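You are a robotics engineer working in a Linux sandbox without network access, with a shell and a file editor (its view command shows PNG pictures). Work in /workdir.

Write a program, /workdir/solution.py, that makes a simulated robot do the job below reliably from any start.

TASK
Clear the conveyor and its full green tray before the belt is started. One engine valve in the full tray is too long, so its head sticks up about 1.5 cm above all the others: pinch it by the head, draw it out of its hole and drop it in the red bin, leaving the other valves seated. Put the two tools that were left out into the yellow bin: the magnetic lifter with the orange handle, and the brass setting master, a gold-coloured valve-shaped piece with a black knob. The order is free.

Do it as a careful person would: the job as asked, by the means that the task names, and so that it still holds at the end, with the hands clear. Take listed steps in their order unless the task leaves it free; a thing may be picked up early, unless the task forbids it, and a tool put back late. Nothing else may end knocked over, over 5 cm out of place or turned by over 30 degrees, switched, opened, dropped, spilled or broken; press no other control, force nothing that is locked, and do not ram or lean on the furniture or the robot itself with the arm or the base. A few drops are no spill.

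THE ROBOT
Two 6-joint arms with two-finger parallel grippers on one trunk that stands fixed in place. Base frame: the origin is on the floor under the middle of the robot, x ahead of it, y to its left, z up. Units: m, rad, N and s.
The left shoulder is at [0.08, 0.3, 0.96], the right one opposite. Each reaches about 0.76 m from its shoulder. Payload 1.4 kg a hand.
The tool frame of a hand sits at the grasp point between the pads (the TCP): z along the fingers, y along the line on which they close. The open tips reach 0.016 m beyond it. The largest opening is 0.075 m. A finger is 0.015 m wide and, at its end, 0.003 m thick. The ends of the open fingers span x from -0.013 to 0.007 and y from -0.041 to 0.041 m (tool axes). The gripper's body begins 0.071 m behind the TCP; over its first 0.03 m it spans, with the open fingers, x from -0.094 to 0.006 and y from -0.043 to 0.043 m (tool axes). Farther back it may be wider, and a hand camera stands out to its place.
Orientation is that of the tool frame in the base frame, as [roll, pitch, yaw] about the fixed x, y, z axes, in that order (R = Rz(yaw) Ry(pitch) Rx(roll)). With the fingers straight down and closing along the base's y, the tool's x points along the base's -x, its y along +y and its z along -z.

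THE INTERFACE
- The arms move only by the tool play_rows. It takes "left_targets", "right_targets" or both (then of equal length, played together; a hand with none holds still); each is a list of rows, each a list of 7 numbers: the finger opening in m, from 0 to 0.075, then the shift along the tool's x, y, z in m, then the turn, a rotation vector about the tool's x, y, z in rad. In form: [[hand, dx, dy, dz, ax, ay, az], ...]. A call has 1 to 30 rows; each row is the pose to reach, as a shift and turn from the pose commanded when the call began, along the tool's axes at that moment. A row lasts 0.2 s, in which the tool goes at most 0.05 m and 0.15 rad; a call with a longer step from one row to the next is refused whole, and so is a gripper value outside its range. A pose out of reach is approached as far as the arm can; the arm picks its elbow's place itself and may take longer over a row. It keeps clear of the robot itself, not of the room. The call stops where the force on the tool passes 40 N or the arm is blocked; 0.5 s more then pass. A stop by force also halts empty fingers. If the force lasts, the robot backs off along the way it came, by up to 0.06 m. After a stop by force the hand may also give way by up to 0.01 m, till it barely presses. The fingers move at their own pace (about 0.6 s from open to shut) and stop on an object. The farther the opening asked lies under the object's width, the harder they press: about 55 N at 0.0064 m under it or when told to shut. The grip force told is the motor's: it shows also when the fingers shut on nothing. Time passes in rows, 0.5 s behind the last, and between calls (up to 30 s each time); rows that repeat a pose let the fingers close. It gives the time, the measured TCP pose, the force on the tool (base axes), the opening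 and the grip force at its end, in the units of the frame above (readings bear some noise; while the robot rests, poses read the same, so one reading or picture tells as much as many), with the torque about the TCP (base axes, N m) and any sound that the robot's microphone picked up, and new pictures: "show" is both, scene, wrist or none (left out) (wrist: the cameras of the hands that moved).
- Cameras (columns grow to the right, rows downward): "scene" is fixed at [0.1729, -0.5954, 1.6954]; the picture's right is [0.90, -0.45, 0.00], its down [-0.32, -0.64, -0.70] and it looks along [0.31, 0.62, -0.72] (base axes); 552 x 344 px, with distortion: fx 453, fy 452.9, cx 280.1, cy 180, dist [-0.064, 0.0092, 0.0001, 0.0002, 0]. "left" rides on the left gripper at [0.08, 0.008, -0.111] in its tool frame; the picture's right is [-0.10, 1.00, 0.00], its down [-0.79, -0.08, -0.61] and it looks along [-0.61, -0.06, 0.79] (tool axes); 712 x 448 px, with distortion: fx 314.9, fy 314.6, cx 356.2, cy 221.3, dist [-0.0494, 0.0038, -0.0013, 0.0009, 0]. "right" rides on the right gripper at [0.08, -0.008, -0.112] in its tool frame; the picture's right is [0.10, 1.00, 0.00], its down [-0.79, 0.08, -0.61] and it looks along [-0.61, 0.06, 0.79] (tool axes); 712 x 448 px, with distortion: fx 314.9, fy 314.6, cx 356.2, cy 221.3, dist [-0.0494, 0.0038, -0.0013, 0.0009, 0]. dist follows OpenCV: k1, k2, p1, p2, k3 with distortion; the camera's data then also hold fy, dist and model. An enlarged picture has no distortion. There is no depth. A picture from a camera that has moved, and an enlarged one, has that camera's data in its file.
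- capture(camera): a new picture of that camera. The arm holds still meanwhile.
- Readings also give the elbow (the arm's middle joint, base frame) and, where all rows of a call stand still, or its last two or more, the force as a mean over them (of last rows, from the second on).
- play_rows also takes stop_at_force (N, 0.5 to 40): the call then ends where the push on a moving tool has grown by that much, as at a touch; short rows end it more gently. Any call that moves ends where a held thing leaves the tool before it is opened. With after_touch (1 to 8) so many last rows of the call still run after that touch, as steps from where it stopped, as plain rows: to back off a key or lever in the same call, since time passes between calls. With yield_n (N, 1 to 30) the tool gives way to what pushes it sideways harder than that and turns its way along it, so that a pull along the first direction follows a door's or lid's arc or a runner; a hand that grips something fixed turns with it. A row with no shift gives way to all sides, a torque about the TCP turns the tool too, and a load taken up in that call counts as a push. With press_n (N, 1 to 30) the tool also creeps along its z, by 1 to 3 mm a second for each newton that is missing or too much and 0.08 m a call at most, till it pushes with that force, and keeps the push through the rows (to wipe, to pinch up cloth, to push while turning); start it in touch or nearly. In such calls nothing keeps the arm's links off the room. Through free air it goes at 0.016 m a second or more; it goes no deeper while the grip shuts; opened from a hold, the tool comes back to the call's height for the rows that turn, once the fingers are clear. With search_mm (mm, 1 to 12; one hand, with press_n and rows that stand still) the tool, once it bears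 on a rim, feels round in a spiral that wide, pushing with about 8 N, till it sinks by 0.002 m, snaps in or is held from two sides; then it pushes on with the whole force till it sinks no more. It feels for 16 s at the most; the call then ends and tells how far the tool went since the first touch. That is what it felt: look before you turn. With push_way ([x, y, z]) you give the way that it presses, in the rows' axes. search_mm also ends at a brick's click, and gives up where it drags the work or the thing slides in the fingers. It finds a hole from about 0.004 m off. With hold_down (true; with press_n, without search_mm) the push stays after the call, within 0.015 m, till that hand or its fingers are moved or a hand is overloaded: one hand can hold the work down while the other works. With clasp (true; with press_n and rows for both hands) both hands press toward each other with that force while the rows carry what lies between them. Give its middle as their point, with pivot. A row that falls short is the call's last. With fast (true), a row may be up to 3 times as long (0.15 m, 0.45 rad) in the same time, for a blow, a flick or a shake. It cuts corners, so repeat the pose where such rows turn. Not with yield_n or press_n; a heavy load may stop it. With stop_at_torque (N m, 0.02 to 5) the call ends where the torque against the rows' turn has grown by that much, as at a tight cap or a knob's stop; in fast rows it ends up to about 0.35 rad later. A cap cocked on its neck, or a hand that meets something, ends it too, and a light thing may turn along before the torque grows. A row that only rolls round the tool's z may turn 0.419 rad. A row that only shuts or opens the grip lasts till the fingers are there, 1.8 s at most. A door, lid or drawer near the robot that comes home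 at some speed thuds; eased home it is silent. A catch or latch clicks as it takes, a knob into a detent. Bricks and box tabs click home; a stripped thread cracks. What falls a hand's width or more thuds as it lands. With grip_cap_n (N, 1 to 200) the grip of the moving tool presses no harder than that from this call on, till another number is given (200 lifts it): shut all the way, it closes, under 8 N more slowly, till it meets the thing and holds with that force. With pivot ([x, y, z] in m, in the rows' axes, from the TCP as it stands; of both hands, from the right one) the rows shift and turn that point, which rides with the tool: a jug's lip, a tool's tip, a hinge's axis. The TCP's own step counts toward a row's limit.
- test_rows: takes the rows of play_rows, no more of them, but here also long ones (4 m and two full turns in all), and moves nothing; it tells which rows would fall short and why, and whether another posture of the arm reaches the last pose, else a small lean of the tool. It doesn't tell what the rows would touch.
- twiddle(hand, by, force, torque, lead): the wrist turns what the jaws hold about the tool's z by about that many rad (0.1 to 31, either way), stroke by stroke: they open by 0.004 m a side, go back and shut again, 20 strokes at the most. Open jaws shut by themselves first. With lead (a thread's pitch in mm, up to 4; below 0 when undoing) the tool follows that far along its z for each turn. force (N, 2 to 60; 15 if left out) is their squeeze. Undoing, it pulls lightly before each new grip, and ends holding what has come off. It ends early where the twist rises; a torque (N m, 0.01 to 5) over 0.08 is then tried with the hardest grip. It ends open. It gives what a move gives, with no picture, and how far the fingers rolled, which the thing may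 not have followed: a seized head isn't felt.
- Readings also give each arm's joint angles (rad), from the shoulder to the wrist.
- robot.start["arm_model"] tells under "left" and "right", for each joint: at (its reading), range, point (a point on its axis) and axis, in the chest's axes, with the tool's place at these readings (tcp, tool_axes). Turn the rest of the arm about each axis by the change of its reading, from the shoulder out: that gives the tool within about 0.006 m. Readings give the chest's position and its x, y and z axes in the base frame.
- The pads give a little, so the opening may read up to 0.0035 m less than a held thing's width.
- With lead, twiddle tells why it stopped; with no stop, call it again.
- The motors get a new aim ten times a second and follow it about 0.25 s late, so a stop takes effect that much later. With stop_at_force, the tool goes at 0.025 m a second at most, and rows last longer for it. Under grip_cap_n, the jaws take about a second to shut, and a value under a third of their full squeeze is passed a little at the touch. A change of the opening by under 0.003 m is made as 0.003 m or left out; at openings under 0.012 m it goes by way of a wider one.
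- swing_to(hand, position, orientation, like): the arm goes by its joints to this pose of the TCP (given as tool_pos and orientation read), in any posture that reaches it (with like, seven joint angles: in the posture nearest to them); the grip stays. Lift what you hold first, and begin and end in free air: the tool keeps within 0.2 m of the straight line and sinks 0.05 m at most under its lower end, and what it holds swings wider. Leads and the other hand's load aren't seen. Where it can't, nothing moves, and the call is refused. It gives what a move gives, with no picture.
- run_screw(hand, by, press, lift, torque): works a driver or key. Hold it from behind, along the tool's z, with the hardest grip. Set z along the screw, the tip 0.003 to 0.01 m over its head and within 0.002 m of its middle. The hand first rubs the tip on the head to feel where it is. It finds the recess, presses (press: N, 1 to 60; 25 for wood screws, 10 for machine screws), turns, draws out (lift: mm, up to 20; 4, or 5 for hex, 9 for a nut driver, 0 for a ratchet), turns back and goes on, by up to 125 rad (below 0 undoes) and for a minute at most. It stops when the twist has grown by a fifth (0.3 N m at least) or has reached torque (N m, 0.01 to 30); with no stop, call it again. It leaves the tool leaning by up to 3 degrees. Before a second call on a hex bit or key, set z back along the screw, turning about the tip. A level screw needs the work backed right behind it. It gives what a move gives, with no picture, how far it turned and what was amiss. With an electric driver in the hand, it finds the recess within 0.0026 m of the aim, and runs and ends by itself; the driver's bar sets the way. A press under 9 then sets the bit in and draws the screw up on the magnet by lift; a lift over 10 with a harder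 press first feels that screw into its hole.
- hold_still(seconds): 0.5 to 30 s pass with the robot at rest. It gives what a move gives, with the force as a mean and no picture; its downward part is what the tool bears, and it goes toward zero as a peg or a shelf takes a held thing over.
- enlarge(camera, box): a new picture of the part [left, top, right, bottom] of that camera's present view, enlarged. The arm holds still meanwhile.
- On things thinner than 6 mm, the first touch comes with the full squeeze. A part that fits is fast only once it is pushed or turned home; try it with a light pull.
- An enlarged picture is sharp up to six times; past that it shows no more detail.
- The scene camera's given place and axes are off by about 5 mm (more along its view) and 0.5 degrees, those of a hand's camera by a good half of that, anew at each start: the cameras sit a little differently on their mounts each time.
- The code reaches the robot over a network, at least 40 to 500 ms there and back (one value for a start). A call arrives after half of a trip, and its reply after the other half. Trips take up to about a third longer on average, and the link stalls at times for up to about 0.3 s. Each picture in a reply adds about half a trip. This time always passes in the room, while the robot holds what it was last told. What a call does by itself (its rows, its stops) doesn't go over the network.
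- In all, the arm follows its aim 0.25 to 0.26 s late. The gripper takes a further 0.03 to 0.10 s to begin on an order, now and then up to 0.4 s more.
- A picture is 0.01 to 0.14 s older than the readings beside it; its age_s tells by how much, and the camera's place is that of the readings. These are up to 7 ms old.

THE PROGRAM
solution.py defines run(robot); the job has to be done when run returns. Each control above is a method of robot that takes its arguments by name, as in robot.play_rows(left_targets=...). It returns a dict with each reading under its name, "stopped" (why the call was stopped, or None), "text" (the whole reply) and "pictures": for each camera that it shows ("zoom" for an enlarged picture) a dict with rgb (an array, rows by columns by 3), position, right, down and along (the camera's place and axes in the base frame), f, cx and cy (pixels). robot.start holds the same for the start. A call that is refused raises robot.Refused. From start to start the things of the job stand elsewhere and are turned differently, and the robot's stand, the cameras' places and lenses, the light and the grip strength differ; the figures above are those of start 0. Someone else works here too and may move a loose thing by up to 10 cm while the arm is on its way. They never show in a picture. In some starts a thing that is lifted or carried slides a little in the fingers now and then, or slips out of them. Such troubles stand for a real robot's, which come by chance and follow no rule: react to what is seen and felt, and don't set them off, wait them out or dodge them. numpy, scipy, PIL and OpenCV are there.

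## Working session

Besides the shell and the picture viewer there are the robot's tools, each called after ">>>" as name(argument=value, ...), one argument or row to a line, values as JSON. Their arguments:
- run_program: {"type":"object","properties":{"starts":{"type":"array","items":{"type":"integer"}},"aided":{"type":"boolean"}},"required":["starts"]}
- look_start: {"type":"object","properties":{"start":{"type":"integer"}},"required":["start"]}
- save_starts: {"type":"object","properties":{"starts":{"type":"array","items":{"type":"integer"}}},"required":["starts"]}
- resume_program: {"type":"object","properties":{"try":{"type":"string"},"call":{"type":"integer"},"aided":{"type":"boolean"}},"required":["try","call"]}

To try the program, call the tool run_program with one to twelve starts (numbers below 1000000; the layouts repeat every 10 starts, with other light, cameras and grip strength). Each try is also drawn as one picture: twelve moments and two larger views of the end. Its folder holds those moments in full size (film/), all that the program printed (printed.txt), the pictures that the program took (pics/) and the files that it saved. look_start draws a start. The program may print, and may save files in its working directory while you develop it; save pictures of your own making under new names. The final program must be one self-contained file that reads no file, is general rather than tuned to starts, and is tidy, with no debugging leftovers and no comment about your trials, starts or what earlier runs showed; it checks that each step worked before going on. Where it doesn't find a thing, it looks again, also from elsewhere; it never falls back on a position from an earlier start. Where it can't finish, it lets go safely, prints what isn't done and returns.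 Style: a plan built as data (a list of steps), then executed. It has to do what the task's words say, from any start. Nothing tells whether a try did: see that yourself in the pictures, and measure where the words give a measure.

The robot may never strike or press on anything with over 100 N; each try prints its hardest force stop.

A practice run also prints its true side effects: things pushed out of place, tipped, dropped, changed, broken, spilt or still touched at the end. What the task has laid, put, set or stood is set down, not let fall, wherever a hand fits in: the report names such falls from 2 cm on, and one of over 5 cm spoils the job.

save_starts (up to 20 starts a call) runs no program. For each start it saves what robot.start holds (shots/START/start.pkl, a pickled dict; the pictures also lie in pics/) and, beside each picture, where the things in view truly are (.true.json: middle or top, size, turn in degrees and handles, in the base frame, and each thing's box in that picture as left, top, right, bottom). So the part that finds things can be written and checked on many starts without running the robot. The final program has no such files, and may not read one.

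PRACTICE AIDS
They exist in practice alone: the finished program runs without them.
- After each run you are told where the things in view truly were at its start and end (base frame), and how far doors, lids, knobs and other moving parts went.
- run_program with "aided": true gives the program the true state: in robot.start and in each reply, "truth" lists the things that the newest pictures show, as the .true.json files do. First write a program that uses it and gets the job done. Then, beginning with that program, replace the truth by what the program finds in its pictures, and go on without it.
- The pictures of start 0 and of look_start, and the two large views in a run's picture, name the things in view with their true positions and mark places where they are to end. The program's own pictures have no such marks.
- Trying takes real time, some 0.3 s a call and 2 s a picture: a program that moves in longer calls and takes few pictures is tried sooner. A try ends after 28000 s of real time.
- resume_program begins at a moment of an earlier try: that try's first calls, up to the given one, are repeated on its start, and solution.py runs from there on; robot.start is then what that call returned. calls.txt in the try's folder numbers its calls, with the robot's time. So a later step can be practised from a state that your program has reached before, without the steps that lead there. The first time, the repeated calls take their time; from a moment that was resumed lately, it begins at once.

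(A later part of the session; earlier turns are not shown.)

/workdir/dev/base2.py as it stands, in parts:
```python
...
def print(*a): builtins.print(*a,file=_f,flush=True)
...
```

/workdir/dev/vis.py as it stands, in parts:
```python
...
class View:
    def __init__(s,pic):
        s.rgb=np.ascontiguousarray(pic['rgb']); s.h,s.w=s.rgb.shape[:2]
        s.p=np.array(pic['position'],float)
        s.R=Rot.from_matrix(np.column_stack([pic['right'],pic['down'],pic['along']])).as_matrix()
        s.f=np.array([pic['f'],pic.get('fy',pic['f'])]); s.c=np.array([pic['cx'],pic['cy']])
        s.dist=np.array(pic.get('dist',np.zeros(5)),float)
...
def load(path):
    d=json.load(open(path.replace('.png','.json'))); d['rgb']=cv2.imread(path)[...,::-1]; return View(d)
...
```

View /tmp/m.png

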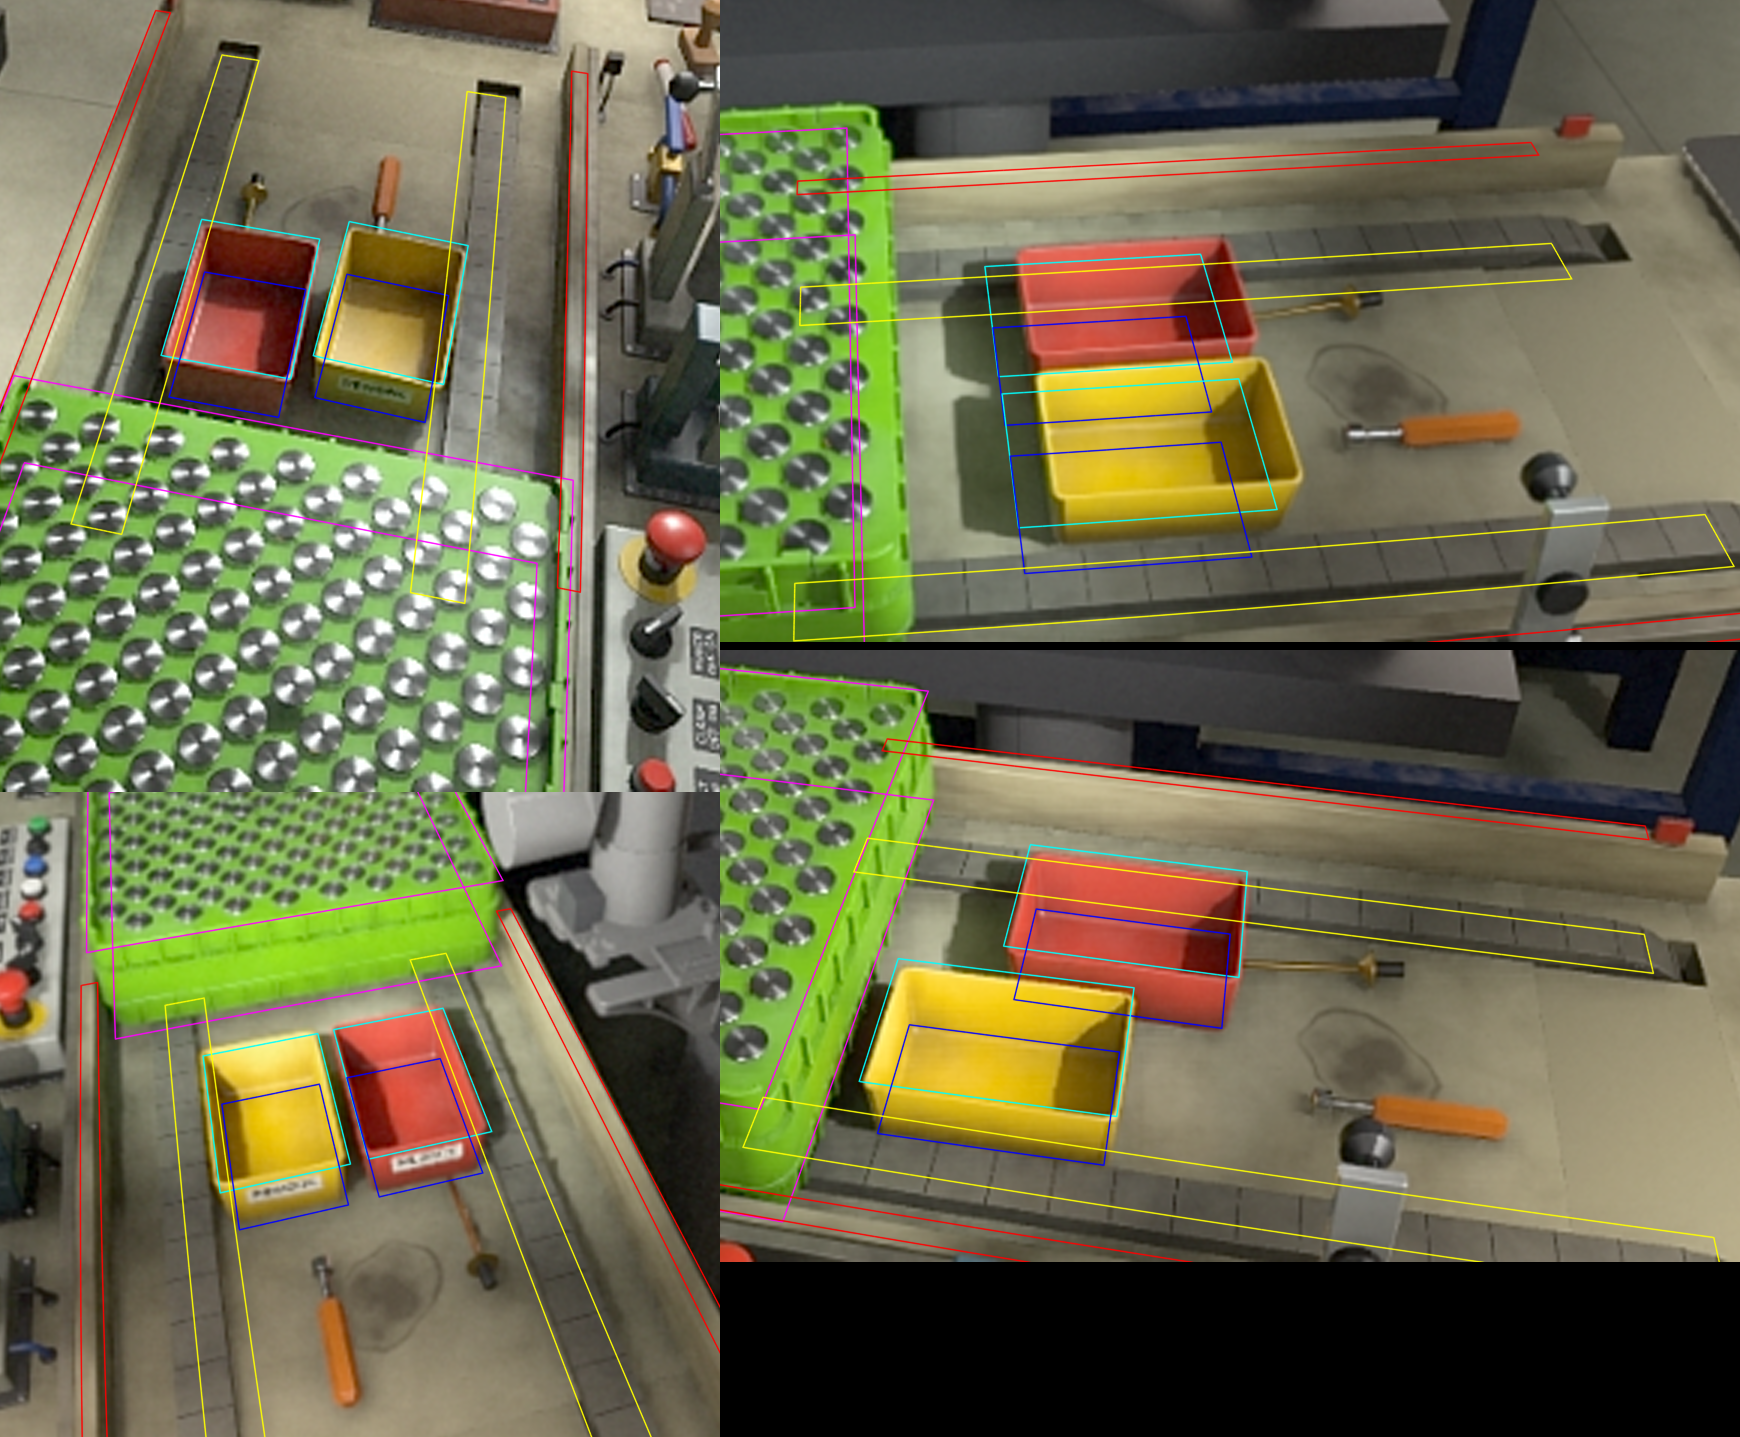

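```bash
cd /workdir/dev; cat > t7.py <<'EOF'
from vis import *
np.set_printoptions(precision=2,suppress=True,linewidth=170)
import collections
S=collections.defaultdict(list)
for s in range(20):
  for c in ('scene','left'):
    v=load(f'../shots/{s}/pics/000_{c}.png'); T={t['name']:t for t in json.load(open(f'../shots/{s}/pics/000_{c}.true.json'))['things']}
    f=cv2.GaussianBlur(v.rgb.astype(np.float32),(0,0),0.7); r,g,b=f[...,0],f[...,1],f[...,2]
    sat=(r-b)/(r+10); hue=(g-b)/np.maximum(r-b,1)
    for n,fr in (('magnetic lifter',0.15),('brass setting master',0.04),('reject bin',0.3),('rework bin',0.3)):
        if n not in T or 'box' not in T[n]: continue
        x0,y0,x1,y1=T[n]['box']; sl=np.s_[max(y0,0):y1,max(x0,0):x1]; a,h,R=sat[sl].ravel(),hue[sl].ravel(),r[sl].ravel()
        if n in('brass setting master','rework bin'): k=(h>0.45)&(a>0.2); a,h,R=a[k],h[k],R[k]
        if n=='reject bin': k=h<0.3; a,h,R=a[k],h[k],R[k]
        if len(a)<30: continue
        k=a>=np.quantile(a,1-fr) if 'bin' not in n else a>0.4
        if k.sum()<3: continue
        S[n,c].append([np.median(a[k]),*np.percentile(h[k],[10,50,90]),np.median(R[k])])
        if n=='magnetic lifter': k=a<np.quantile(a,0.5); S['beige',c].append([np.median(a[k]),*np.percentile(h[k],[10,50,90]),np.median(R[k])])
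for k in sorted(S): A=np.array(S[k]); print(k,len(A),'min',A.min(0),'med',np.median(A,0),'max',A.max(0))
EOF
python3 t7.py
```

```text
('beige', 'left') 20 min [ 0.17  0.29  0.47  0.64 40.05] med [ 0.24  0.5   0.75  0.87 60.48] max [ 0.31  0.74  0.88  1.   86.83]
('beige', 'scene') 20 min [-0.02 -1.15  0.52  0.66 61.61] med [ 0.26  0.59  0.73  0.8  85.45] max [  0.35   0.83   0.89   1.05 110.26]
('brass setting master', 'left') 20 min [ 0.62  0.47  0.51  0.54 44.04] med [ 0.68  0.5   0.58  0.64 54.06] max [ 0.72  0.59  0.64  0.73 68.61]
('brass setting master', 'scene') 20 min [ 0.51  0.46  0.58  0.62 34.56] med [ 0.66  0.62  0.64  0.68 52.54] max [ 0.75  0.68  0.75  0.8  79.98]
('magnetic lifter', 'left') 20 min [ 0.79  0.31  0.33  0.34 55.47] med [ 0.81  0.33  0.36  0.38 73.53] max [ 0.84  0.37  0.39  0.41 88.5 ]
('magnetic lifter', 'scene') 20 min [ 0.5   0.28  0.3   0.33 79.43] med [  0.78   0.38   0.39   0.4  133.26] max [  0.86   0.43   0.43   0.43 171.99]
('reject bin', 'left') 20 min [ 0.68  0.01  0.06  0.22 44.28] med [ 0.7   0.03  0.09  0.24 69.19] max [  0.75   0.08   0.12   0.26 112.45]
('reject bin', 'scene') 20 min [ 0.62  0.03  0.05  0.13 53.57] med [  0.73   0.05   0.09   0.17 142.03] max [  0.76   0.08   0.11   0.21 206.43]
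('rework bin', 'left') 20 min [ 0.5   0.51  0.59  0.71 23.58] med [ 0.8   0.56  0.64  0.74 83.91] max [  0.87   0.94   1.01   1.25 221.46]
('rework bin', 'scene') 20 min [ 0.65  0.55  0.62  0.74 71.42] med [  0.81   0.64   0.74   0.87 155.68] max [  0.87   0.7    0.8    1.12 216.34]
```

```bash
cd /workdir; mkdir -p src; cat > src/a_head.py <<'EOF'
"""Clear the conveyor: the two tools go into the yellow bin, the long valve into the red bin.

The joint readings are off by several degrees, so each hand first calibrates itself: its camera
against its own fingers, and its joints against the lattice of valve heads in the tray. Things are
found by fitting their shapes to pictures, poses are chosen by a small collision-checked search,
and every step is checked by sight or by the grip before the next one begins.
"""
import copy
from dataclasses import dataclass
from functools import cached_property

import cv2
import numpy as np
from scipy import ndimage
from scipy.optimize import least_squares
from scipy.spatial import cKDTree
from scipy.spatial.transform import Rotation

# ---------------------------------------------------------------- shapes (m)

BELT_Z = 0.805                        # top of the conveyor's bed
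HEADS_Z = 0.922                       # top of the seated valves' heads
HEAD_RADIUS = 0.014
HEAD_RISE = 0.014                     # how far the long valve stands out
HEAD_SPACING = 0.03312                # to the nearest heads, along the tray's diagonals
HEADS_SPAN = np.array([0.350, 0.4465])   # between the outermost heads, across and along the belt
TRAY_HALF = np.array([0.197, 0.247])
BIN_RIM = np.array([0.080, 0.0525])   # half length and half width
BIN_BASE = np.array([0.074, 0.0465])
BIN_FLOOR_Z, BIN_RIM_Z = BELT_Z + 0.003, BELT_Z + 0.060
# Strips along the conveyor: distance from its middle line, half width, top.
STRIPS = [(-0.140, 0.020, 0.820), (0.140, 0.020, 0.820),      # chains
          (-0.220, 0.012, 0.870), (0.220, 0.012, 0.870),      # guide rails
          (0.440, 0.200, 1.020)]                              # controls and fixtures behind it

# Edges of a finger that its camera sees: tool x, distance behind the pad's face, tool z.
FINGER_EDGES = np.array([[[7.0, 1.7, 13.2], [7.5, 6.4, -14.5]], [[7.5, 6.4, -14.5], [9.1, 18.9, -46.4]],
                         [[-6.5, 0.0, 15.7], [-18.0, 0.0, 2.5]], [[-18.0, 0.0, 2.5], [-38.3, 1.0, -23.2]]]) / 1000
# Its front and back outline from the tip up: tool x, thickness, tool z.
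FINGER_OUTLINE = np.array([[[5, 2.5, 16], [7, 6.5, -14], [8, 19, -46], [8, 27, -68]],
                           [[-6.5, 2.5, 16], [-38, 6, -23], [-64, 9, -48], [-90, 12, -68]]]) / 1000
WIDE_OPEN = 0.075
UP = np.array([0.0, 0.0, 1.0])


@dataclass(frozen=True)
class Rod:
    """A long round thing. Each part is (start, end, first radius, last radius, colour), from its tip."""
    name: str
    parts: tuple
    grip_span: tuple                  # where along it the fingers may close
    grip_width: float
    rest_height: float                # of its middle, and its slope, when it lies on a flat
    rest_slope: float

    @property
    def length(self):
        return self.parts[-1][1]

    @cached_property
    def stations(self):
        """Places along the axis (from the middle), with the radius and the colour there."""
        places, radii, colours = [], [], []
        for start, end, first, last, colour in self.parts:
            count = max(2, round((end - start) / 0.005))
            t = (np.arange(count) + 0.5) / count
            places += list(start + t * (end - start) - self.length / 2)
            radii += list(first + t * (last - first))
            colours += [colour] * count
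        return np.array(places), np.array(radii), np.array(colours)

    def balls(self, middle, axis):
        """Centres and radii of balls that fill the thing."""
        places, radii, _ = self.stations
        places = np.clip(places, 0.4 * radii - self.length / 2, self.length / 2 - 0.4 * radii)
        return middle[..., None, :] + places[:, None] * axis[..., None, :], radii


RED, ORANGE, GOLD, GREY = range(4)    # colour classes; the yellow bin counts as gold
LIFTER = Rod("magnetic lifter", ((0, .012, .009, .009, GREY), (.012, .040, .004, .004, GREY),
                                 (.040, .125, .0098, .0098, ORANGE)), (.055, .075), .018, .009, 0.0)
MASTER = Rod("brass setting master", ((0, .092, .0028, .0028, GOLD), (.092, .101, .003, .014, GOLD),
                                      (.101, .103, .014, .014, GOLD), (.103, .122, .006, .006, GREY)),
             (.055, .080), .0056, .0095, 0.108)
VALVE = Rod("long valve", ((0, .099, .0028, .0028, GREY), (.099, .108, .003, .014, GREY),
                           (.108, .110, .014, .014, GREY)), (.055, .085), .0056, .0085, 0.102)
BIN_COLOURS = {"red": RED, "yellow": GOLD}


class Setback(Exception):
    """A step did not work out; it may be tried again."""


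# ---------------------------------------------------------------- geometry

def unit(v):
    return v / np.maximum(np.linalg.norm(v, axis=-1, keepdims=True), 1e-9)


def dot(a, b):
    return (a * b).sum(-1)


def ramp(x, zero, one):
    return np.clip((x - zero) / (one - zero), 0, 1)


def turn(axis, angle):
    vectors = np.asarray(axis, float) * np.asarray(angle, float)[..., None]
    return Rotation.from_rotvec(vectors.reshape(-1, 3)).as_matrix().reshape(vectors.shape + (3,))


def apply(R, v):
    return (R @ np.asarray(v, float)[..., None])[..., 0]


def inverse(R):
    return np.swapaxes(R, -1, -2)


def rotation_vector(R):
    return Rotation.from_matrix(R).as_rotvec()


def angle_about(axis, a, b):
    return np.arctan2(dot(axis, np.cross(a, b)), dot(a, b) - dot(a, axis) * dot(b, axis))


def direction(yaw, slope=0.0):
    yaw, slope = np.broadcast_arrays(yaw, slope)
    return np.stack([np.cos(yaw) * np.cos(slope), np.sin(yaw) * np.cos(slope), np.sin(slope)], -1)


def frame(x, towards_z):
    """Axes with the given x, whose z is as near as it can be to towards_z."""
    y = unit(np.cross(towards_z, x))
    return np.stack([np.broadcast_to(x, y.shape), y, np.cross(x, y)], -1)


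def leaning(heading, lean, spin=0.0):
    """Tool axes: fingers down, then leant towards the heading and spun about their own line."""
    return turn(UP, heading) @ turn([0, 1, 0], np.pi - np.asarray(lean)) @ turn(UP, spin)


def to_local(points, origin, yaw):
    return (points[..., :2] - origin[:2]) @ turn(UP, yaw)[:2, :2]


def combinations(*values):
    return np.stack(np.meshgrid(*values, indexing="ij"), -1).reshape(-1, len(values))


def flat_grid(low, high, z, step):
    xs, ys = np.arange(low[0], high[0], step), np.arange(low[1], high[1], step)
    return combinations(xs, ys, [z]).reshape(len(xs), len(ys), 3)


def search(cost, seeds, spread, rounds=8, batch=300):
    """Minimise cost over rows of parameters, by shrinking random steps from the best rows so far."""
    random = np.random.default_rng(0)
    rows = np.array(seeds, float, ndmin=2)
    costs = np.concatenate([cost(part) for part in np.array_split(rows, 1 + len(rows) // 1000)])
    for k in range(rounds):
        best = np.argsort(costs)[:max(4, 24 - 4 * k)]
        steps = random.normal(size=(batch, rows.shape[1])) * random.uniform(0.2, 1, (batch, 1))
        tried = rows[random.choice(best, batch)] + steps * spread * 0.75 ** k
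        rows, costs = np.vstack([rows[best], tried]), np.concatenate([costs[best], cost(tried)])
    return rows[costs.argmin()], costs.min()


def finger_points(opening):
    """Points along both fingers' edges, in tool axes."""
    edges = np.concatenate([np.linspace(a, b, 5, endpoint=False)
                            for line in FINGER_OUTLINE for a, b in zip(line, line[1:])] + [FINGER_OUTLINE[:, -1]])
    finger = np.vstack([edges * [1, 0, 1], edges]) + [0, opening / 2, 0]
    return finger, finger * [1, -1, 1]


def hand_balls(opening):
    """Centres (tool axes) and radii of balls on the fingers, the gripper's body, the wrist and the camera."""
    groups = [(np.vstack(finger_points(opening)), 0.0),
              (combinations(np.linspace(-0.086, 0.0, 7), [-0.038, 0.038], [-0.080]), 0.009),
              (combinations([-0.086, 0.0], np.linspace(-0.025, 0.025, 5), [-0.080]), 0.009),
              (np.array([[-0.044, 0, -0.115]]), 0.040), (np.array([[-0.044, 0, -0.175]]), 0.060),
              (np.array([[0.080, 0, -0.115], [0.045, 0, -0.130]]), 0.022)]
    return np.vstack([g for g, _ in groups]), np.concatenate([np.full(len(g), r) for g, r in groups])

EOF
cat > src/b_vision.py <<'EOF'

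# ---------------------------------------------------------------- pictures

class View:
    """A picture with its camera. Pixels that show the hand itself are blind."""

    def __init__(self, picture):
        self.rgb = np.asarray(picture["rgb"], np.float32)
        self.size = np.array(self.rgb.shape[1::-1])
        self.position = np.array(picture["position"], float)
        axes = np.column_stack([picture["right"], picture["down"], picture["along"]])
        self.axes = Rotation.from_matrix(axes).as_matrix()
        self.focal = np.array([picture["f"], picture.get("fy", picture["f"])])
        self.centre = np.array([picture["cx"], picture["cy"]])
        self.dist = np.array(picture.get("dist", np.zeros(5)), float)
        self.blind = np.zeros(self.rgb.shape[:2], np.uint8)

    def placed(self, position, axes):
        view = copy.copy(self)
        view.position, view.axes = position, axes
        return view

    def distort(self, n):
        k1, k2, p1, p2, k3 = self.dist
        x, y = np.clip(n[..., 0], -2, 2), np.clip(n[..., 1], -2, 2)
        r2 = x * x + y * y
        k = 1 + r2 * (k1 + r2 * (k2 + r2 * k3))
        return np.stack([x * k + 2 * p1 * x * y + p2 * (r2 + 2 * x * x),
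                         y * k + p1 * (r2 + 2 * y * y) + 2 * p2 * x * y], -1)

    def project(self, points):
        c = (points - self.position) @ self.axes
        return self.distort(c[..., :2] / np.maximum(c[..., 2:], 1e-3)) * self.focal + self.centre

    def on_plane(self, pixels, z):
        n = target = (pixels - self.centre) / self.focal
        for _ in range(8):
            n = n + target - self.distort(n)
        rays = np.concatenate([n, np.ones_like(n[..., :1])], -1) @ self.axes.T
        return self.position + rays * (z - self.position[2]) / np.minimum(rays[..., 2:], -1e-3)

    def sample(self, image, points):
        """The image's values at the points; NaN where they are not seen."""
        pixels = self.project(points).reshape(-1, 2).astype(np.float32)
        rows = np.resize(pixels, (1 + len(pixels) // 1024, 1024, 2))
        values = cv2.remap(image, rows, None, cv2.INTER_LINEAR, borderValue=(np.nan,) * 4)
        return values.reshape((-1,) + image.shape[2:])[:len(pixels)].reshape(points.shape[:-1] + image.shape[2:])

    def sees(self, points, elevation=0.0):
        steep = unit(self.position - points)[..., 2] > np.sin(np.radians(elevation))
        return steep & np.isfinite(self.sample(self.green, points))

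    @cached_property
    def smooth(self):
        return np.where(self.blind[..., None] > 0, np.float32("nan"), cv2.GaussianBlur(self.rgb, (0, 0), 0.8))

    @cached_property
    def green(self):
        r, g, b = np.moveaxis(self.smooth, -1, 0)
        return (g - (r + b) / 2) / (g + 12)

    @cached_property
    def tone(self):
        return np.sqrt(self.smooth + 4)

    @cached_property
    def classes(self):
        """How far each pixel is red, orange, gold and grey."""
        r, g, b = np.moveaxis(self.smooth, -1, 0)
        strength, hue = (r - b) / (r + 10), (g - b) / np.maximum(r - b, 1)
        vivid = ramp(strength, 0.36, 0.54)
        return np.stack([ramp(strength, 0.28, 0.42) * ramp(hue, 0.32, 0.22),
                         vivid * ramp(hue, 0.20, 0.28) * ramp(hue, 0.54, 0.46),
                         vivid * ramp(hue, 0.40, 0.50) * ramp(hue, 1.35, 1.10),
                         ramp(strength, 0.55, 0.35) * ramp(self.green, 0.35, 0.22)], -1)


def camera_offset(shots):
    """How far a hand's camera sits off its stated place, from (view in tool axes, opening) pairs."""
    lines = []
    for view, opening in shots:
        tone = cv2.GaussianBlur(np.sqrt(view.rgb + 4), (0, 0), 1.0)
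        gx, gy = cv2.Sobel(tone, -1, 1, 0) / 8, cv2.Sobel(tone, -1, 0, 1) / 8
        for side in (-1, 1):
            for a, b in FINGER_EDGES:
                points = (np.linspace(a, b, 12) + [0, opening / 2, 0]) * [1, side, 1]
                ends = view.project(points[[0, -1]])
                dx, dy = unit(ends[1] - ends[0]).tolist()
                edge = np.linalg.norm(gx * dy - gy * dx, axis=2) - np.linalg.norm(gx * dx + gy * dy, axis=2)
                lines.append((view, points, np.maximum(edge, 0) / (np.abs(edge) + 0.5)))
    offset = np.zeros(3)
    for step, counts in ((0.001, (8, 8, 8)), (0.0003, (4, 4, 4))):
        steps = combinations(*(np.arange(-n, n + 1) for n in counts)) * [step, step, 2.5 * step]
        tried = offset + steps @ shots[0][0].axes.T
        fit = sum(np.nansum(view.sample(edge, points - tried[:, None]), 1) for view, points, edge in lines)
        offset = tried[fit.argmax()]
    return offset


# ---------------------------------------------------------------- the tray's lattice of heads

@dataclass
class Lattice:
    """The holes of the tray: one of them, and the yaw of the tray's short side."""
    origin: np.ndarray
    yaw: float

    @property
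    def steps(self):
        return HEAD_SPACING * direction(self.yaw + np.pi / 4 + np.array([0, np.pi / 2]))

    def nearest(self, points):
        return self.origin + np.round((points - self.origin) @ self.steps.T / HEAD_SPACING ** 2) @ self.steps

    def in_view(self, view, elevation):
        middle = self.nearest(np.clip(view.on_plane(view.size / 2, HEADS_Z), self.origin - 0.2, self.origin + 0.2))
        holes = middle + combinations(np.arange(-18, 19), np.arange(-18, 19)) @ self.steps
        return holes[view.sees(holes, elevation)]


def head_blobs(view):
    """Rough middles of the round, non-green patches of a head's size."""
    grid = flat_grid((0.2, -0.9), (0.95, 0.6), HEADS_Z, 0.001)
    seen = view.sees(grid, 20)
    green = np.nan_to_num(view.sample(view.green, grid))
    level = cv2.blur(cv2.dilate(cv2.blur(green, (3, 3)), np.ones((35, 35))), (15, 15))
    metal = (green < 0.5 * level) | (level < 0.12) | ~seen
    depth = cv2.GaussianBlur(cv2.distanceTransform(metal.astype(np.uint8), cv2.DIST_L2, 5), (0, 0), 2)
    peaks = (depth == cv2.dilate(depth, np.ones((21, 21)))) & (depth > 7) & (depth < 17)
    return grid[peaks & (cv2.erode(seen.astype(np.uint8), np.ones((15, 15))) > 0)]


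def largest_lattice(points):
    """The largest set of points that is a square lattice seen in perspective, and their places in it."""
    best = np.zeros(0, int), np.zeros((0, 2))
    flat, tried = points[:, :2].copy(), np.zeros(len(points), bool)
    for seed in range(len(points) if len(points) > 8 else 0):
        distances, around = cKDTree(flat).query(flat[seed], 5)
        arms = flat[around[1:]] - flat[seed]
        order = np.argsort(np.arctan2(arms[:, 1], arms[:, 0]))
        lopsided = np.abs(arms[order[:2]] + arms[order[2:]]).max() > 0.008
        if tried[seed] or lopsided or distances[1] < 0.022 or distances[4] > 0.045:
            continue
        members, places = np.r_[seed, around[1:][order]], np.array([[0., 0], [1, 0], [0, 1], [-1, 0], [0, -1]])
        for _ in range(12):
            if len(members) > 8:
                mapping = cv2.findHomography(flat[members], places)[0]
            else:
                affine = np.linalg.lstsq(np.c_[flat[members], np.ones(len(members))], places, rcond=None)[0]
                mapping = np.vstack([affine.T, [0, 0, 1]])
            if mapping is None:
                break
            mapped = cv2.perspectiveTransform(flat[None], mapping)[0]
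            whole = np.round(mapped)
            fits = (np.linalg.norm(mapped - whole, axis=1) < 0.16) & (cKDTree(places).query(whole)[0] < 2.1)
            if fits.sum() <= len(members):
                break
            members, places = np.flatnonzero(fits), whole[fits]
        tried[members] = True
        if len(members) > len(best[0]):
            best = members, places
    return best


def head_middles(view, holes, reach=0.004):
    """Fit a circle to the outline of the head over each hole: the middles, and which were found."""
    outward = direction(np.linspace(0, 2 * np.pi, 36, endpoint=False))
    radii = HEAD_RADIUS + np.arange(-reach, reach, 0.0004)
    profiles = view.sample(view.green, holes[:, None, None] + outward[:, None] * radii[:, None])
    middles, found = holes.copy(), np.zeros(len(holes), bool)
    for k, profile in enumerate(profiles):
        seen = np.isfinite(profile).all(1)
        if seen.sum() < 24:
            continue
        tray, metal = np.percentile(profile[seen].max(1), 60), np.median(profile[seen, 0])
        first = (profile > (tray + metal) / 2).argmax(1)
        spokes = np.flatnonzero(seen & (first > 0))
        if tray - metal < 0.08 or len(spokes) < 18:
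            continue
        before, after = profile[spokes, first[spokes] - 1], profile[spokes, first[spokes]]
        edge = radii[first[spokes] - 1] + 0.0004 * ((tray + metal) / 2 - before) / (after - before)
        terms, weights = np.c_[outward[spokes, :2], np.ones(len(spokes))], np.ones(len(spokes))
        for _ in range(5):
            circle = np.linalg.lstsq(terms * weights[:, None], edge * weights, rcond=None)[0]
            misfit = edge - terms @ circle
            weights = 1 / np.hypot(1, misfit / 0.0005)
        found[k] = (np.abs(misfit) < 0.001).sum() >= 17 and abs(circle[2] - HEAD_RADIUS) < 0.002
        middles[k, :2] += circle[:2]
    return middles, found


def align(view, holes, pixels):
    """The view, placed so that the pixels look at the holes."""
    def moved(x):
        return view.placed(view.position + x[:3], Rotation.from_rotvec(x[3:]).as_matrix() @ view.axes)

    def misfit(x):
        return np.r_[(moved(x).on_plane(pixels, HEADS_Z) - holes)[:, :2].ravel() / 0.0005, x[:3] / 0.02, x[3:] / 0.1]

    return moved(least_squares(misfit, np.zeros(6), loss="soft_l1", x_scale=[0.01] * 3 + [0.05] * 3).x)


def lock_on_heads(view, lattice):
    """Place a nearly right view by the seated heads: the view and those heads, or None."""
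    for reach in (0.005, 0.003):
        holes = lattice.in_view(view, 17)
        middles, found = head_middles(view, holes, reach)
        if found.sum() < 7:
            return None
        view = align(view, holes[found], view.project(middles[found]))
    return view, holes[found]


def discover_lattice(view):
    """Find the lattice with nothing known of it: the view, placed to suit, and the lattice, or None."""
    blobs = head_blobs(view)
    members, places = largest_lattice(blobs)
    if len(members) < 10:
        return None
    heads, places = blobs[members], places - np.round(places.mean(0))
    diagonal = np.angle(np.vdot((places - places.mean(0)) @ [1, 1j], (heads - heads.mean(0)) @ [1, 1j, 0]))
    holes = places @ Lattice(None, diagonal - np.pi / 4).steps
    origin = (heads - holes).mean(0)
    return align(view, origin + holes, view.project(heads)), Lattice(origin, diagonal % (np.pi / 2) - np.pi / 4)


def hole_contents(view, holes):
    """Per hole: how much of the tray shows where a seated head would be, and where a raised one would.

    Both are near (0, 1) for a seated valve, (1, 0) for the long one and (1, 1) for an empty hole.
    """
    disc = flat_grid((-0.012, -0.012), (0.013, 0.013), 0, 0.002).reshape(-1, 3)
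    disc = disc[np.linalg.norm(disc, axis=1) < HEAD_RADIUS - 0.0015]
    ring = 0.0225 * direction(np.linspace(0, 2 * np.pi, 48))
    seated = cKDTree(holes)
    contents = np.full((len(holes), 2), np.nan)
    for k, hole in enumerate(holes):
        raised = view.on_plane(view.project(hole + HEAD_RISE * UP + disc), HEADS_Z)
        near_rim = raised - 0.003 * unit((view.position - hole) * [1, 1, 0])
        low = hole + disc[cKDTree(raised).query(hole + disc)[0] > 0.005]
        high = raised[np.minimum(seated.query(raised)[0], seated.query(near_rim)[0]) > HEAD_RADIUS + 0.0015]
        low, high, tray = (view.sample(view.green, points) for points in (low, high, hole + ring))
        if min(len(low), len(high)) >= 5 and np.isfinite(np.r_[low, high]).all() and np.isfinite(tray).mean() > 0.6:
            level = np.nanpercentile(tray, 85)
            if level > 0.2:
                contents[k] = ramp(low / level, 0.3, 0.6).mean(), ramp(high / level, 0.3, 0.6).mean()
    return contents


# ---------------------------------------------------------------- bins and rods

def bin_evidence(view, colour, poses, margin):
    """Per pose (x, y, yaw): how well each piece of a bin's outline shows; NaN where it is not seen."""
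    long, short = np.linspace(-0.85, 0.85, 9), np.linspace(-0.75, 0.75, 7)
    places = np.vstack([combinations(long, [-1, 1], [0]), combinations([-1, 1], short, [0])])
    axes = turn(UP, poses[:, 2])[:, None]
    middle = np.c_[poses[:, :2], np.zeros(len(poses))][:, None]
    rim = middle + apply(axes, places * [*BIN_RIM, 0]) + BIN_RIM_Z * UP
    base = middle + apply(axes, places * [*BIN_BASE, 0]) + BELT_Z * UP
    outward = apply(axes, np.trunc(places))
    wall_shows = dot(view.position - rim, outward - 0.1 * UP) > 0
    outline = np.where(wall_shows[..., None], base, rim)
    inside, outside = (view.sample(view.classes, outline + k * margin * outward)[..., colour] for k in (-1, 1))
    return inside * (1 - outside)


def fit_bin(views, colour, area):
    """The best pose of the bin within the area, the share of its outline seen, and how well that fits."""
    grid = flat_grid(*area, BIN_RIM_Z - 0.015, 0.01)
    cover = np.max([np.nan_to_num(view.sample(view.classes, grid)[..., colour]) for view in views], 0)
    seeds = grid[cv2.blur(cover, (5, 5)) > 0.3]
    if not len(seeds):
        return None, 0, 0
    poses = np.array([[x, y, yaw] for x, y, _ in seeds for yaw in np.radians(np.arange(0, 180, 15))])

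    def evidence(poses, margin):
        return np.hstack([bin_evidence(view, colour, poses, margin) for view in views])

    for margins, spread in (((0.012, 0.005), 0.008), ((0.004, 0.002, 0.001), 0.003)):
        poses, _ = search(lambda rows: -sum(np.nansum(evidence(rows, m), 1) for m in margins),
                          poses, [spread, spread, 12 * spread], rounds=6, batch=150)
    found = evidence(poses[None], 0.003)[0]
    seen = np.isfinite(found)
    return poses, seen.sum() / 32, found[seen].mean() if seen.any() else 0


def rod_evidence(view, rod, middle, axis):
    """Per pose: how well each piece of a rod's outline shows; NaN where it is not seen."""
    places, radii, colours = rod.stations
    ray = middle - view.position
    margin = max(0.0012, 1.6 * np.linalg.norm(ray, axis=1).mean() / view.focal[0])
    across = unit(np.cross(axis, ray))[:, None]
    centres = middle[:, None] + places[:, None] * axis[:, None]
    outline = [centres + side * radii[:, None] * across for side in (-1, 1)]
    outward = [np.broadcast_to(side * across, centres.shape) for side in (-1, 1)]
    for side, radius in ((-1, radii[0]), (1, radii[-1])):
        end = middle + side * rod.length / 2 * axis
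        sight = unit(end - view.position)
        beyond = unit(side * axis - dot(side * axis, sight)[:, None] * sight)
        face = radius * np.abs(dot(axis, sight))[:, None] * beyond
        outline.append((end + face)[:, None] + np.array([[-0.3], [0], [0.3]]) * radius * across)
        outward.append(np.repeat(1.5 * beyond[:, None], 3, 1))
    outline, outward = np.concatenate(outline, 1), np.concatenate(outward, 1) * margin
    colours = np.r_[colours, colours, [colours[0]] * 3, [colours[-1]] * 3]
    inside, outside = (view.sample(view.classes, outline + k * outward)[:, np.arange(len(colours)), colours]
                       for k in (-1, 1))
    step = np.linalg.norm(view.sample(view.tone, outline - outward) - view.sample(view.tone, outline + outward), axis=-1)
    return inside * (0.5 * (1 - outside) + (0.5 + 0.5 * outside) * ramp(step, 0.4, 2.4))


def rod_seeds(view, rod, area, support):
    """Poses (x, y, z, yaw, slope) of the rod lying on the support, wherever the picture has lines."""
    grid = flat_grid(*area, support + rod.rest_height, 0.001)
    tone = view.sample(view.tone, grid)
    gx, gy = np.nan_to_num(np.gradient(tone, axis=(0, 1)))
    twice = ((gx + 1j * gy) ** 2).sum(-1)
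    twice = ndimage.gaussian_filter(twice / (np.abs(twice) + 0.1), 2 + 500 * rod.grip_width / 2)[::3, ::3]
    grid, colour = grid[::3, ::3], rod.stations[2][len(rod.stations[2]) // 2]
    weight = (np.abs(twice) * np.nan_to_num(view.sample(view.classes, grid)[..., colour])).ravel()
    best = np.argsort(-weight)[:min(2500, (weight > 0.04).sum())]
    places, yaws = grid.reshape(-1, 3)[best], np.angle(twice).ravel()[best] / 2
    return np.vstack([np.c_[places, yaws + k * np.pi / 2, np.full(len(best), rod.rest_slope)] for k in (-1, 1)])


def fit_rod(views, rod, seeds, prior=None, spread=(0.004, 0.004, 0.0, 0.08, 0.0)):
    """The best pose near the seeds, the share of the outline that is seen, and how well that fits."""
    ray = seeds[:, :3].mean(0) - views[-1].position
    skew = np.eye(5)
    skew[2, :2] = ray[:2] / ray[2]    # a change of height slides the rod along the line of sight

    def evidence(poses):
        axis = direction(poses[:, 3], poses[:, 4])
        return np.stack([rod_evidence(view, rod, poses[:, :3], axis) for view in views], 1)

    def cost(rows):
        poses = rows @ skew
        return -np.nan_to_num(evidence(poses), nan=0.2).mean((1, 2)) + (prior(poses) if prior else 0)

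    pose = search(cost, seeds @ np.linalg.inv(skew), spread, rounds=10)[0] @ skew
    found = evidence(pose[None])[0]
    seen = np.isfinite(found)
    return pose, seen.any(0).mean(), found[seen].mean() if seen.any() else 0

EOF
cat > dev/lib.py <<'EOF'
import glob, json, pickle, os, sys, time
_src=''.join(open(f).read() for f in sorted(glob.glob('/workdir/src/*.py')))
open('/workdir/dev/_sol.py','w').write(_src)
from _sol import *
import _sol
np.set_printoptions(precision=3,suppress=True,linewidth=190)
def load(path):
    d=json.load(open(path.replace('.png','.json'))); d['rgb']=cv2.imread(path)[...,::-1]; return View(d)
def truth(s):
    T={}
    for c in ('scene','left','right'):
        for t in json.load(open(f'/workdir/shots/{s%10}/pics/000_{c}.true.json'))['things']: T[t['name']]=t
    return T
def show(v,gamma=0.7): return np.ascontiguousarray(((v.rgb/255.)**gamma*255).astype(np.uint8)[...,::-1])
def poly(im,v,P,col): cv2.polylines(im,[(v.project(np.asarray(P))*16).astype(np.int32)],False,col,1,cv2.LINE_AA,4)
def draw_rod(im,v,rod,pose,col=(255,0,255)):
    m,a=pose[:3],direction(pose[3],pose[4]); l=unit(np.cross(a,m-v.position))
    pts=[(s-rod.length/2,r) for s0,s1,r0,r1,_ in rod.parts for s,r in ((s0,r0),(s1,r1))]
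    poly(im,v,[m+a*s+l*r for s,r in pts]+[m+a*s-l*r for s,r in pts[::-1]]+[m+a*pts[0][0]+l*pts[0][1]],col)
def draw_bin(im,v,pose,col=(255,255,0)):
    for h,z in ((BIN_RIM,BIN_RIM_Z),(BIN_BASE,BELT_Z)):
        c=np.array([[1,1],[1,-1],[-1,-1],[-1,1],[1,1]])*h; P=np.c_[c,np.zeros(5)]@turn(UP,pose[2]).T+[pose[0],pose[1],z]
        poly(im,v,np.concatenate([np.linspace(a,b,8) for a,b in zip(P,P[1:])]),col)
def tile(ims,cols=2,out='/tmp/m.png',scale=1):
    H=max(i.shape[0] for i in ims); W=max(i.shape[1] for i in ims); M=np.zeros((H*((len(ims)+cols-1)//cols),W*cols,3),np.uint8)
    for k,i in enumerate(ims): M[(k//cols)*H:(k//cols)*H+i.shape[0],(k%cols)*W:(k%cols)*W+i.shape[1]]=i
    cv2.imwrite(out,M if scale==1 else cv2.resize(M,None,fx=scale,fy=scale,interpolation=cv2.INTER_AREA))
EOF
cd dev; cat > t8.py <<'EOF'
from lib import *
for run,st in (('006_start8',8),('006_start2',2),('006_start3',3)):
    LOG=pickle.load(open(f'../runs/{run}/log.pkl','rb')); T=truth(st); lv=np.array(T['long engine valve']['centre'])
    for tag,n,p,R,r in LOG[:17:2]+LOG[18:20]:
        v=View(r['pictures'][n]); t=np.array(r[n+'_tool_pos']); Rt=Rot=Rotation.from_euler('xyz',r[n+'_orientation']).as_matrix()
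        for f in finger_points(0.075): cv2.fillConvexPoly(v.blind,cv2.convexHull(v.project(f@Rt.T+t).astype(np.int32)),1)
        v.blind[325:,140:600]=1; v.blind=cv2.dilate(v.blind,np.ones((15,15)))
        t0=time.time(); o=discover_lattice(v); t1=time.time()
        if o is None: print(st,tag,'no lattice'); continue
        w,lat=o; o=lock_on_heads(w,lat); t2=time.time()
        if o is None: print(st,tag,'no lock'); continue
        w,heads=o; holes=lat.in_view(w,17); holes=holes[cKDTree(heads).query(holes)[0]<0.07]; C=hole_contents(w,holes); t3=time.time()
        sc=np.nan_to_num(C[:,0]-C[:,1],nan=-9); k=np.argsort(-sc)[:3]
        print(st,tag,len(heads),'n',np.isfinite(C[:,0]).sum(),'yaw',round(np.degrees(lat.yaw),1),'med',np.nanmedian(C,0).round(2),*[f'{(holes[i,:2]-lv[:2]).round(2)}{C[i].round(2)}' for i in k],'t',round(t1-t0,1),round(t2-t1,1),round(t3-t2,1))
EOF
python3 t8.py
```

```text
8 R0 95 n 112 yaw -6.2 med [0.02 0.97] [ 0.2  -0.02][0.9 0. ] [ 0.19 -0.11][0.85 0.  ] [ 0.19 -0.06][0.83 0.  ] t 3.5 0.4 0.4
8 R2 86 n 104 yaw -6.1 med [0.03 1.  ] [ 0.18 -0.06][0.88 0.  ] [ 0.17 -0.11][0.87 0.  ] [ 0.18 -0.02][0.86 0.  ] t 2.6 0.4 0.3
8 R4 86 n 104 yaw -6.3 med [0.01 0.99] [0.17 0.15][1. 0.] [-0.13  0.21][0.91 0.  ] [ 0.13 -0.27][0.99 0.12] t 0.9 0.4 0.4
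8 R6 74 n 89 yaw -4.7 med [0.08 1.  ] [-0.23  0.02][1.   0.33] [0.17 0.06][1.   0.34] [0.17 0.01][1.   0.34] t 3.0 0.4 0.3
8 R8 95 n 122 yaw -6.2 med [0.05 1.  ] [ 0.18 -0.11][0.94 0.  ] [ 0.17 -0.16][0.92 0.  ] [0.2  0.07][0.92 0.  ] t 0.9 0.4 0.4
8 R10 54 n 76 yaw -7.7 med [0.02 0.97] [ 0.12 -0.26][1. 0.] [0.18 0.16][0.98 0.  ] [ 0.13 -0.21][1.   0.03] t 2.7 0.3 0.2
8 R12 69 n 85 yaw -8.3 med [0.03 0.98] [ 0.15 -0.19][1. 0.] [ 0.16 -0.15][1. 0.] [0.19 0.04][1. 0.] t 1.0 0.3 0.3
8 R14 54 n 77 yaw -7.6 med [0.02 1.  ] [ 0.18 -0.25][1. 0.] [ 0.19 -0.2 ][1. 0.] [ 0.18 -0.29][1. 0.] t 3.0 0.2 0.2
8 R16 74 n 99 yaw -6.6 med [0.05 0.98] [ 0.19 -0.12][0.98 0.  ] [ 0.18 -0.21][0.95 0.  ] [ 0.19 -0.17][0.93 0.  ] t 0.7 0.4 0.4
8 L1 55 n 101 yaw -1.0 med [0.21 1.  ] [ 0.02 -0.04][0.69 0.24] [0.19 0.12][1.   0.66] [0.17 0.14][0.89 0.74] t 2.5 0.3 0.3
8 L2 50 n 92 yaw -1.7 med [0.2 1. ] [0.19 0.11][1.   0.63] [0.19 0.02][0.98 0.63] [0.19 0.07][0.98 0.66] t 1.0 0.5 0.3
2 R0 93 n 102 yaw 1.6 med [0.01 0.96] [ 0.23 -0.09][0.8 0. ] [ 0.23 -0.23][0.79 0.  ] [ 0.23 -0.18][0.73 0.  ] t 3.3 0.4 0.4
2 R2 88 n 106 yaw -0.4 med [0.03 0.99] [ 0.22 -0.05][0.83 0.  ] [ 0.22 -0.15][0.77 0.  ] [0.04 0.18][0.78 0.02] t 0.7 0.4 0.4
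2 R4 84 n 96 yaw 1.5 med [0.01 0.98] [0.22 0.1 ][0.88 0.  ] [ 0.21 -0.3 ][1.   0.17] [0.22 0.06][0.81 0.  ] t 2.6 0.2 0.2
2 R6 68 n 78 yaw -1.7 med [0.08 1.  ] [0.19 0.05][1.   0.27] [ 0.19 -0.05][1.   0.27] [-0.21 -0.06][1.   0.29] t 0.5 0.3 0.2
2 R8 92 n 113 yaw -1.4 med [0.04 1.  ] [0.21 0.15][1.   0.04] [0.23 0.08][0.88 0.  ] [ 0.22 -0.25][0.87 0.  ] t 2.6 0.2 0.3
2 R10 67 n 82 yaw 0.1 med [0.01 0.97] [0.25 0.19][1.   0.04] [0.25 0.  ][0.89 0.  ] [ 0.25 -0.23][0.87 0.  ] t 0.5 0.2 0.2
2 R12 69 n 83 yaw 0.5 med [0.02 0.98] [ 0.24 -0.09][1. 0.] [0.24 0.  ][1. 0.] [ 0.24 -0.04][1. 0.] t 0.9 0.2 0.2
2 R14 51 n 65 yaw 0.8 med [0.02 0.99] [ 0.24 -0.24][1. 0.] [ 0.24 -0.29][1. 0.] [ 0.23 -0.01][1. 0.] t 0.7 0.1 0.2
2 R16 76 n 75 yaw 2.8 med [0.02 0.96] [0.07 0.18][0.85 0.  ] [0.03 0.18][0.74 0.  ] [-0.16 -0.32][1.   0.89] t 0.5 0.2 0.3
2 L1 57 n 103 yaw -1.3 med [0.19 1.  ] [0.18 0.13][1.   0.63] [0.16 0.15][0.88 0.72] [0.13 0.18][0.12 0.  ] t 2.0 0.2 0.2
2 L2 52 n 90 yaw -2.0 med [0.18 1.  ] [0.18 0.13][1.   0.63] [0.18 0.08][0.96 0.69] [0.13 0.18][0.2  0.01] t 0.5 0.2 0.2
3 R0 93 n 92 yaw 3.5 med [0.01 0.95] [0.09 0.19][0.81 0.  ] [ 0.25 -0.09][0.79 0.  ] [ 0.26 -0.23][0.72 0.  ] t 0.9 0.2 0.2
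3 R2 89 n 100 yaw -0.4 med [0.02 0.99] [0.23 0.16][0.96 0.  ] [0.25 0.09][0.76 0.  ] [0.23 0.11][0.91 0.16] t 0.6 0.2 0.2
3 R4 82 n 84 yaw 2.5 med [0.   0.98] [ 0.23 -0.29][1.   0.15] [ 0.25 -0.03][0.72 0.  ] [ 0.22 -0.01][1.   0.32] t 0.8 0.2 0.2
3 R6 63 n 67 yaw -3.3 med [0.04 1.  ] [-0.18 -0.11][1.   0.13] [ 0.21 -0.11][1.   0.22] [ 0.22 -0.06][1.   0.22] t 0.5 0.2 0.2
3 R8 84 n 100 yaw -2.7 med [0.03 1.  ] [ 0.24 -0.26][0.82 0.  ] [0.26 0.07][0.82 0.  ] [ 0.24 -0.21][0.8 0. ] t 0.5 0.3 0.3
3 R10 no lattice
3 R12 no lattice
3 R14 no lattice
3 R16 69 n 71 yaw 5.2 med [0.01 0.95] [0.08 0.18][0.85 0.  ] [-0.18 -0.13][0.93 0.63] [ 0.15 -0.31][0.97 0.95] t 0.6 0.3 0.3
3 L1 65 n 116 yaw 3.7 med [0.19 1.  ] [0.15 0.18][1.  0.6] [0.15 0.14][0.89 0.71] [0.12 0.2 ][0.89 0.73] t 2.2 0.3 0.3
3 L2 57 n 97 yaw 3.7 med [0.18 1.  ] [0.15 0.19][1.   0.62] [0.15 0.09][0.98 0.62] [0.15 0.14][0.95 0.66] t 0.6 0.3 0.3
```

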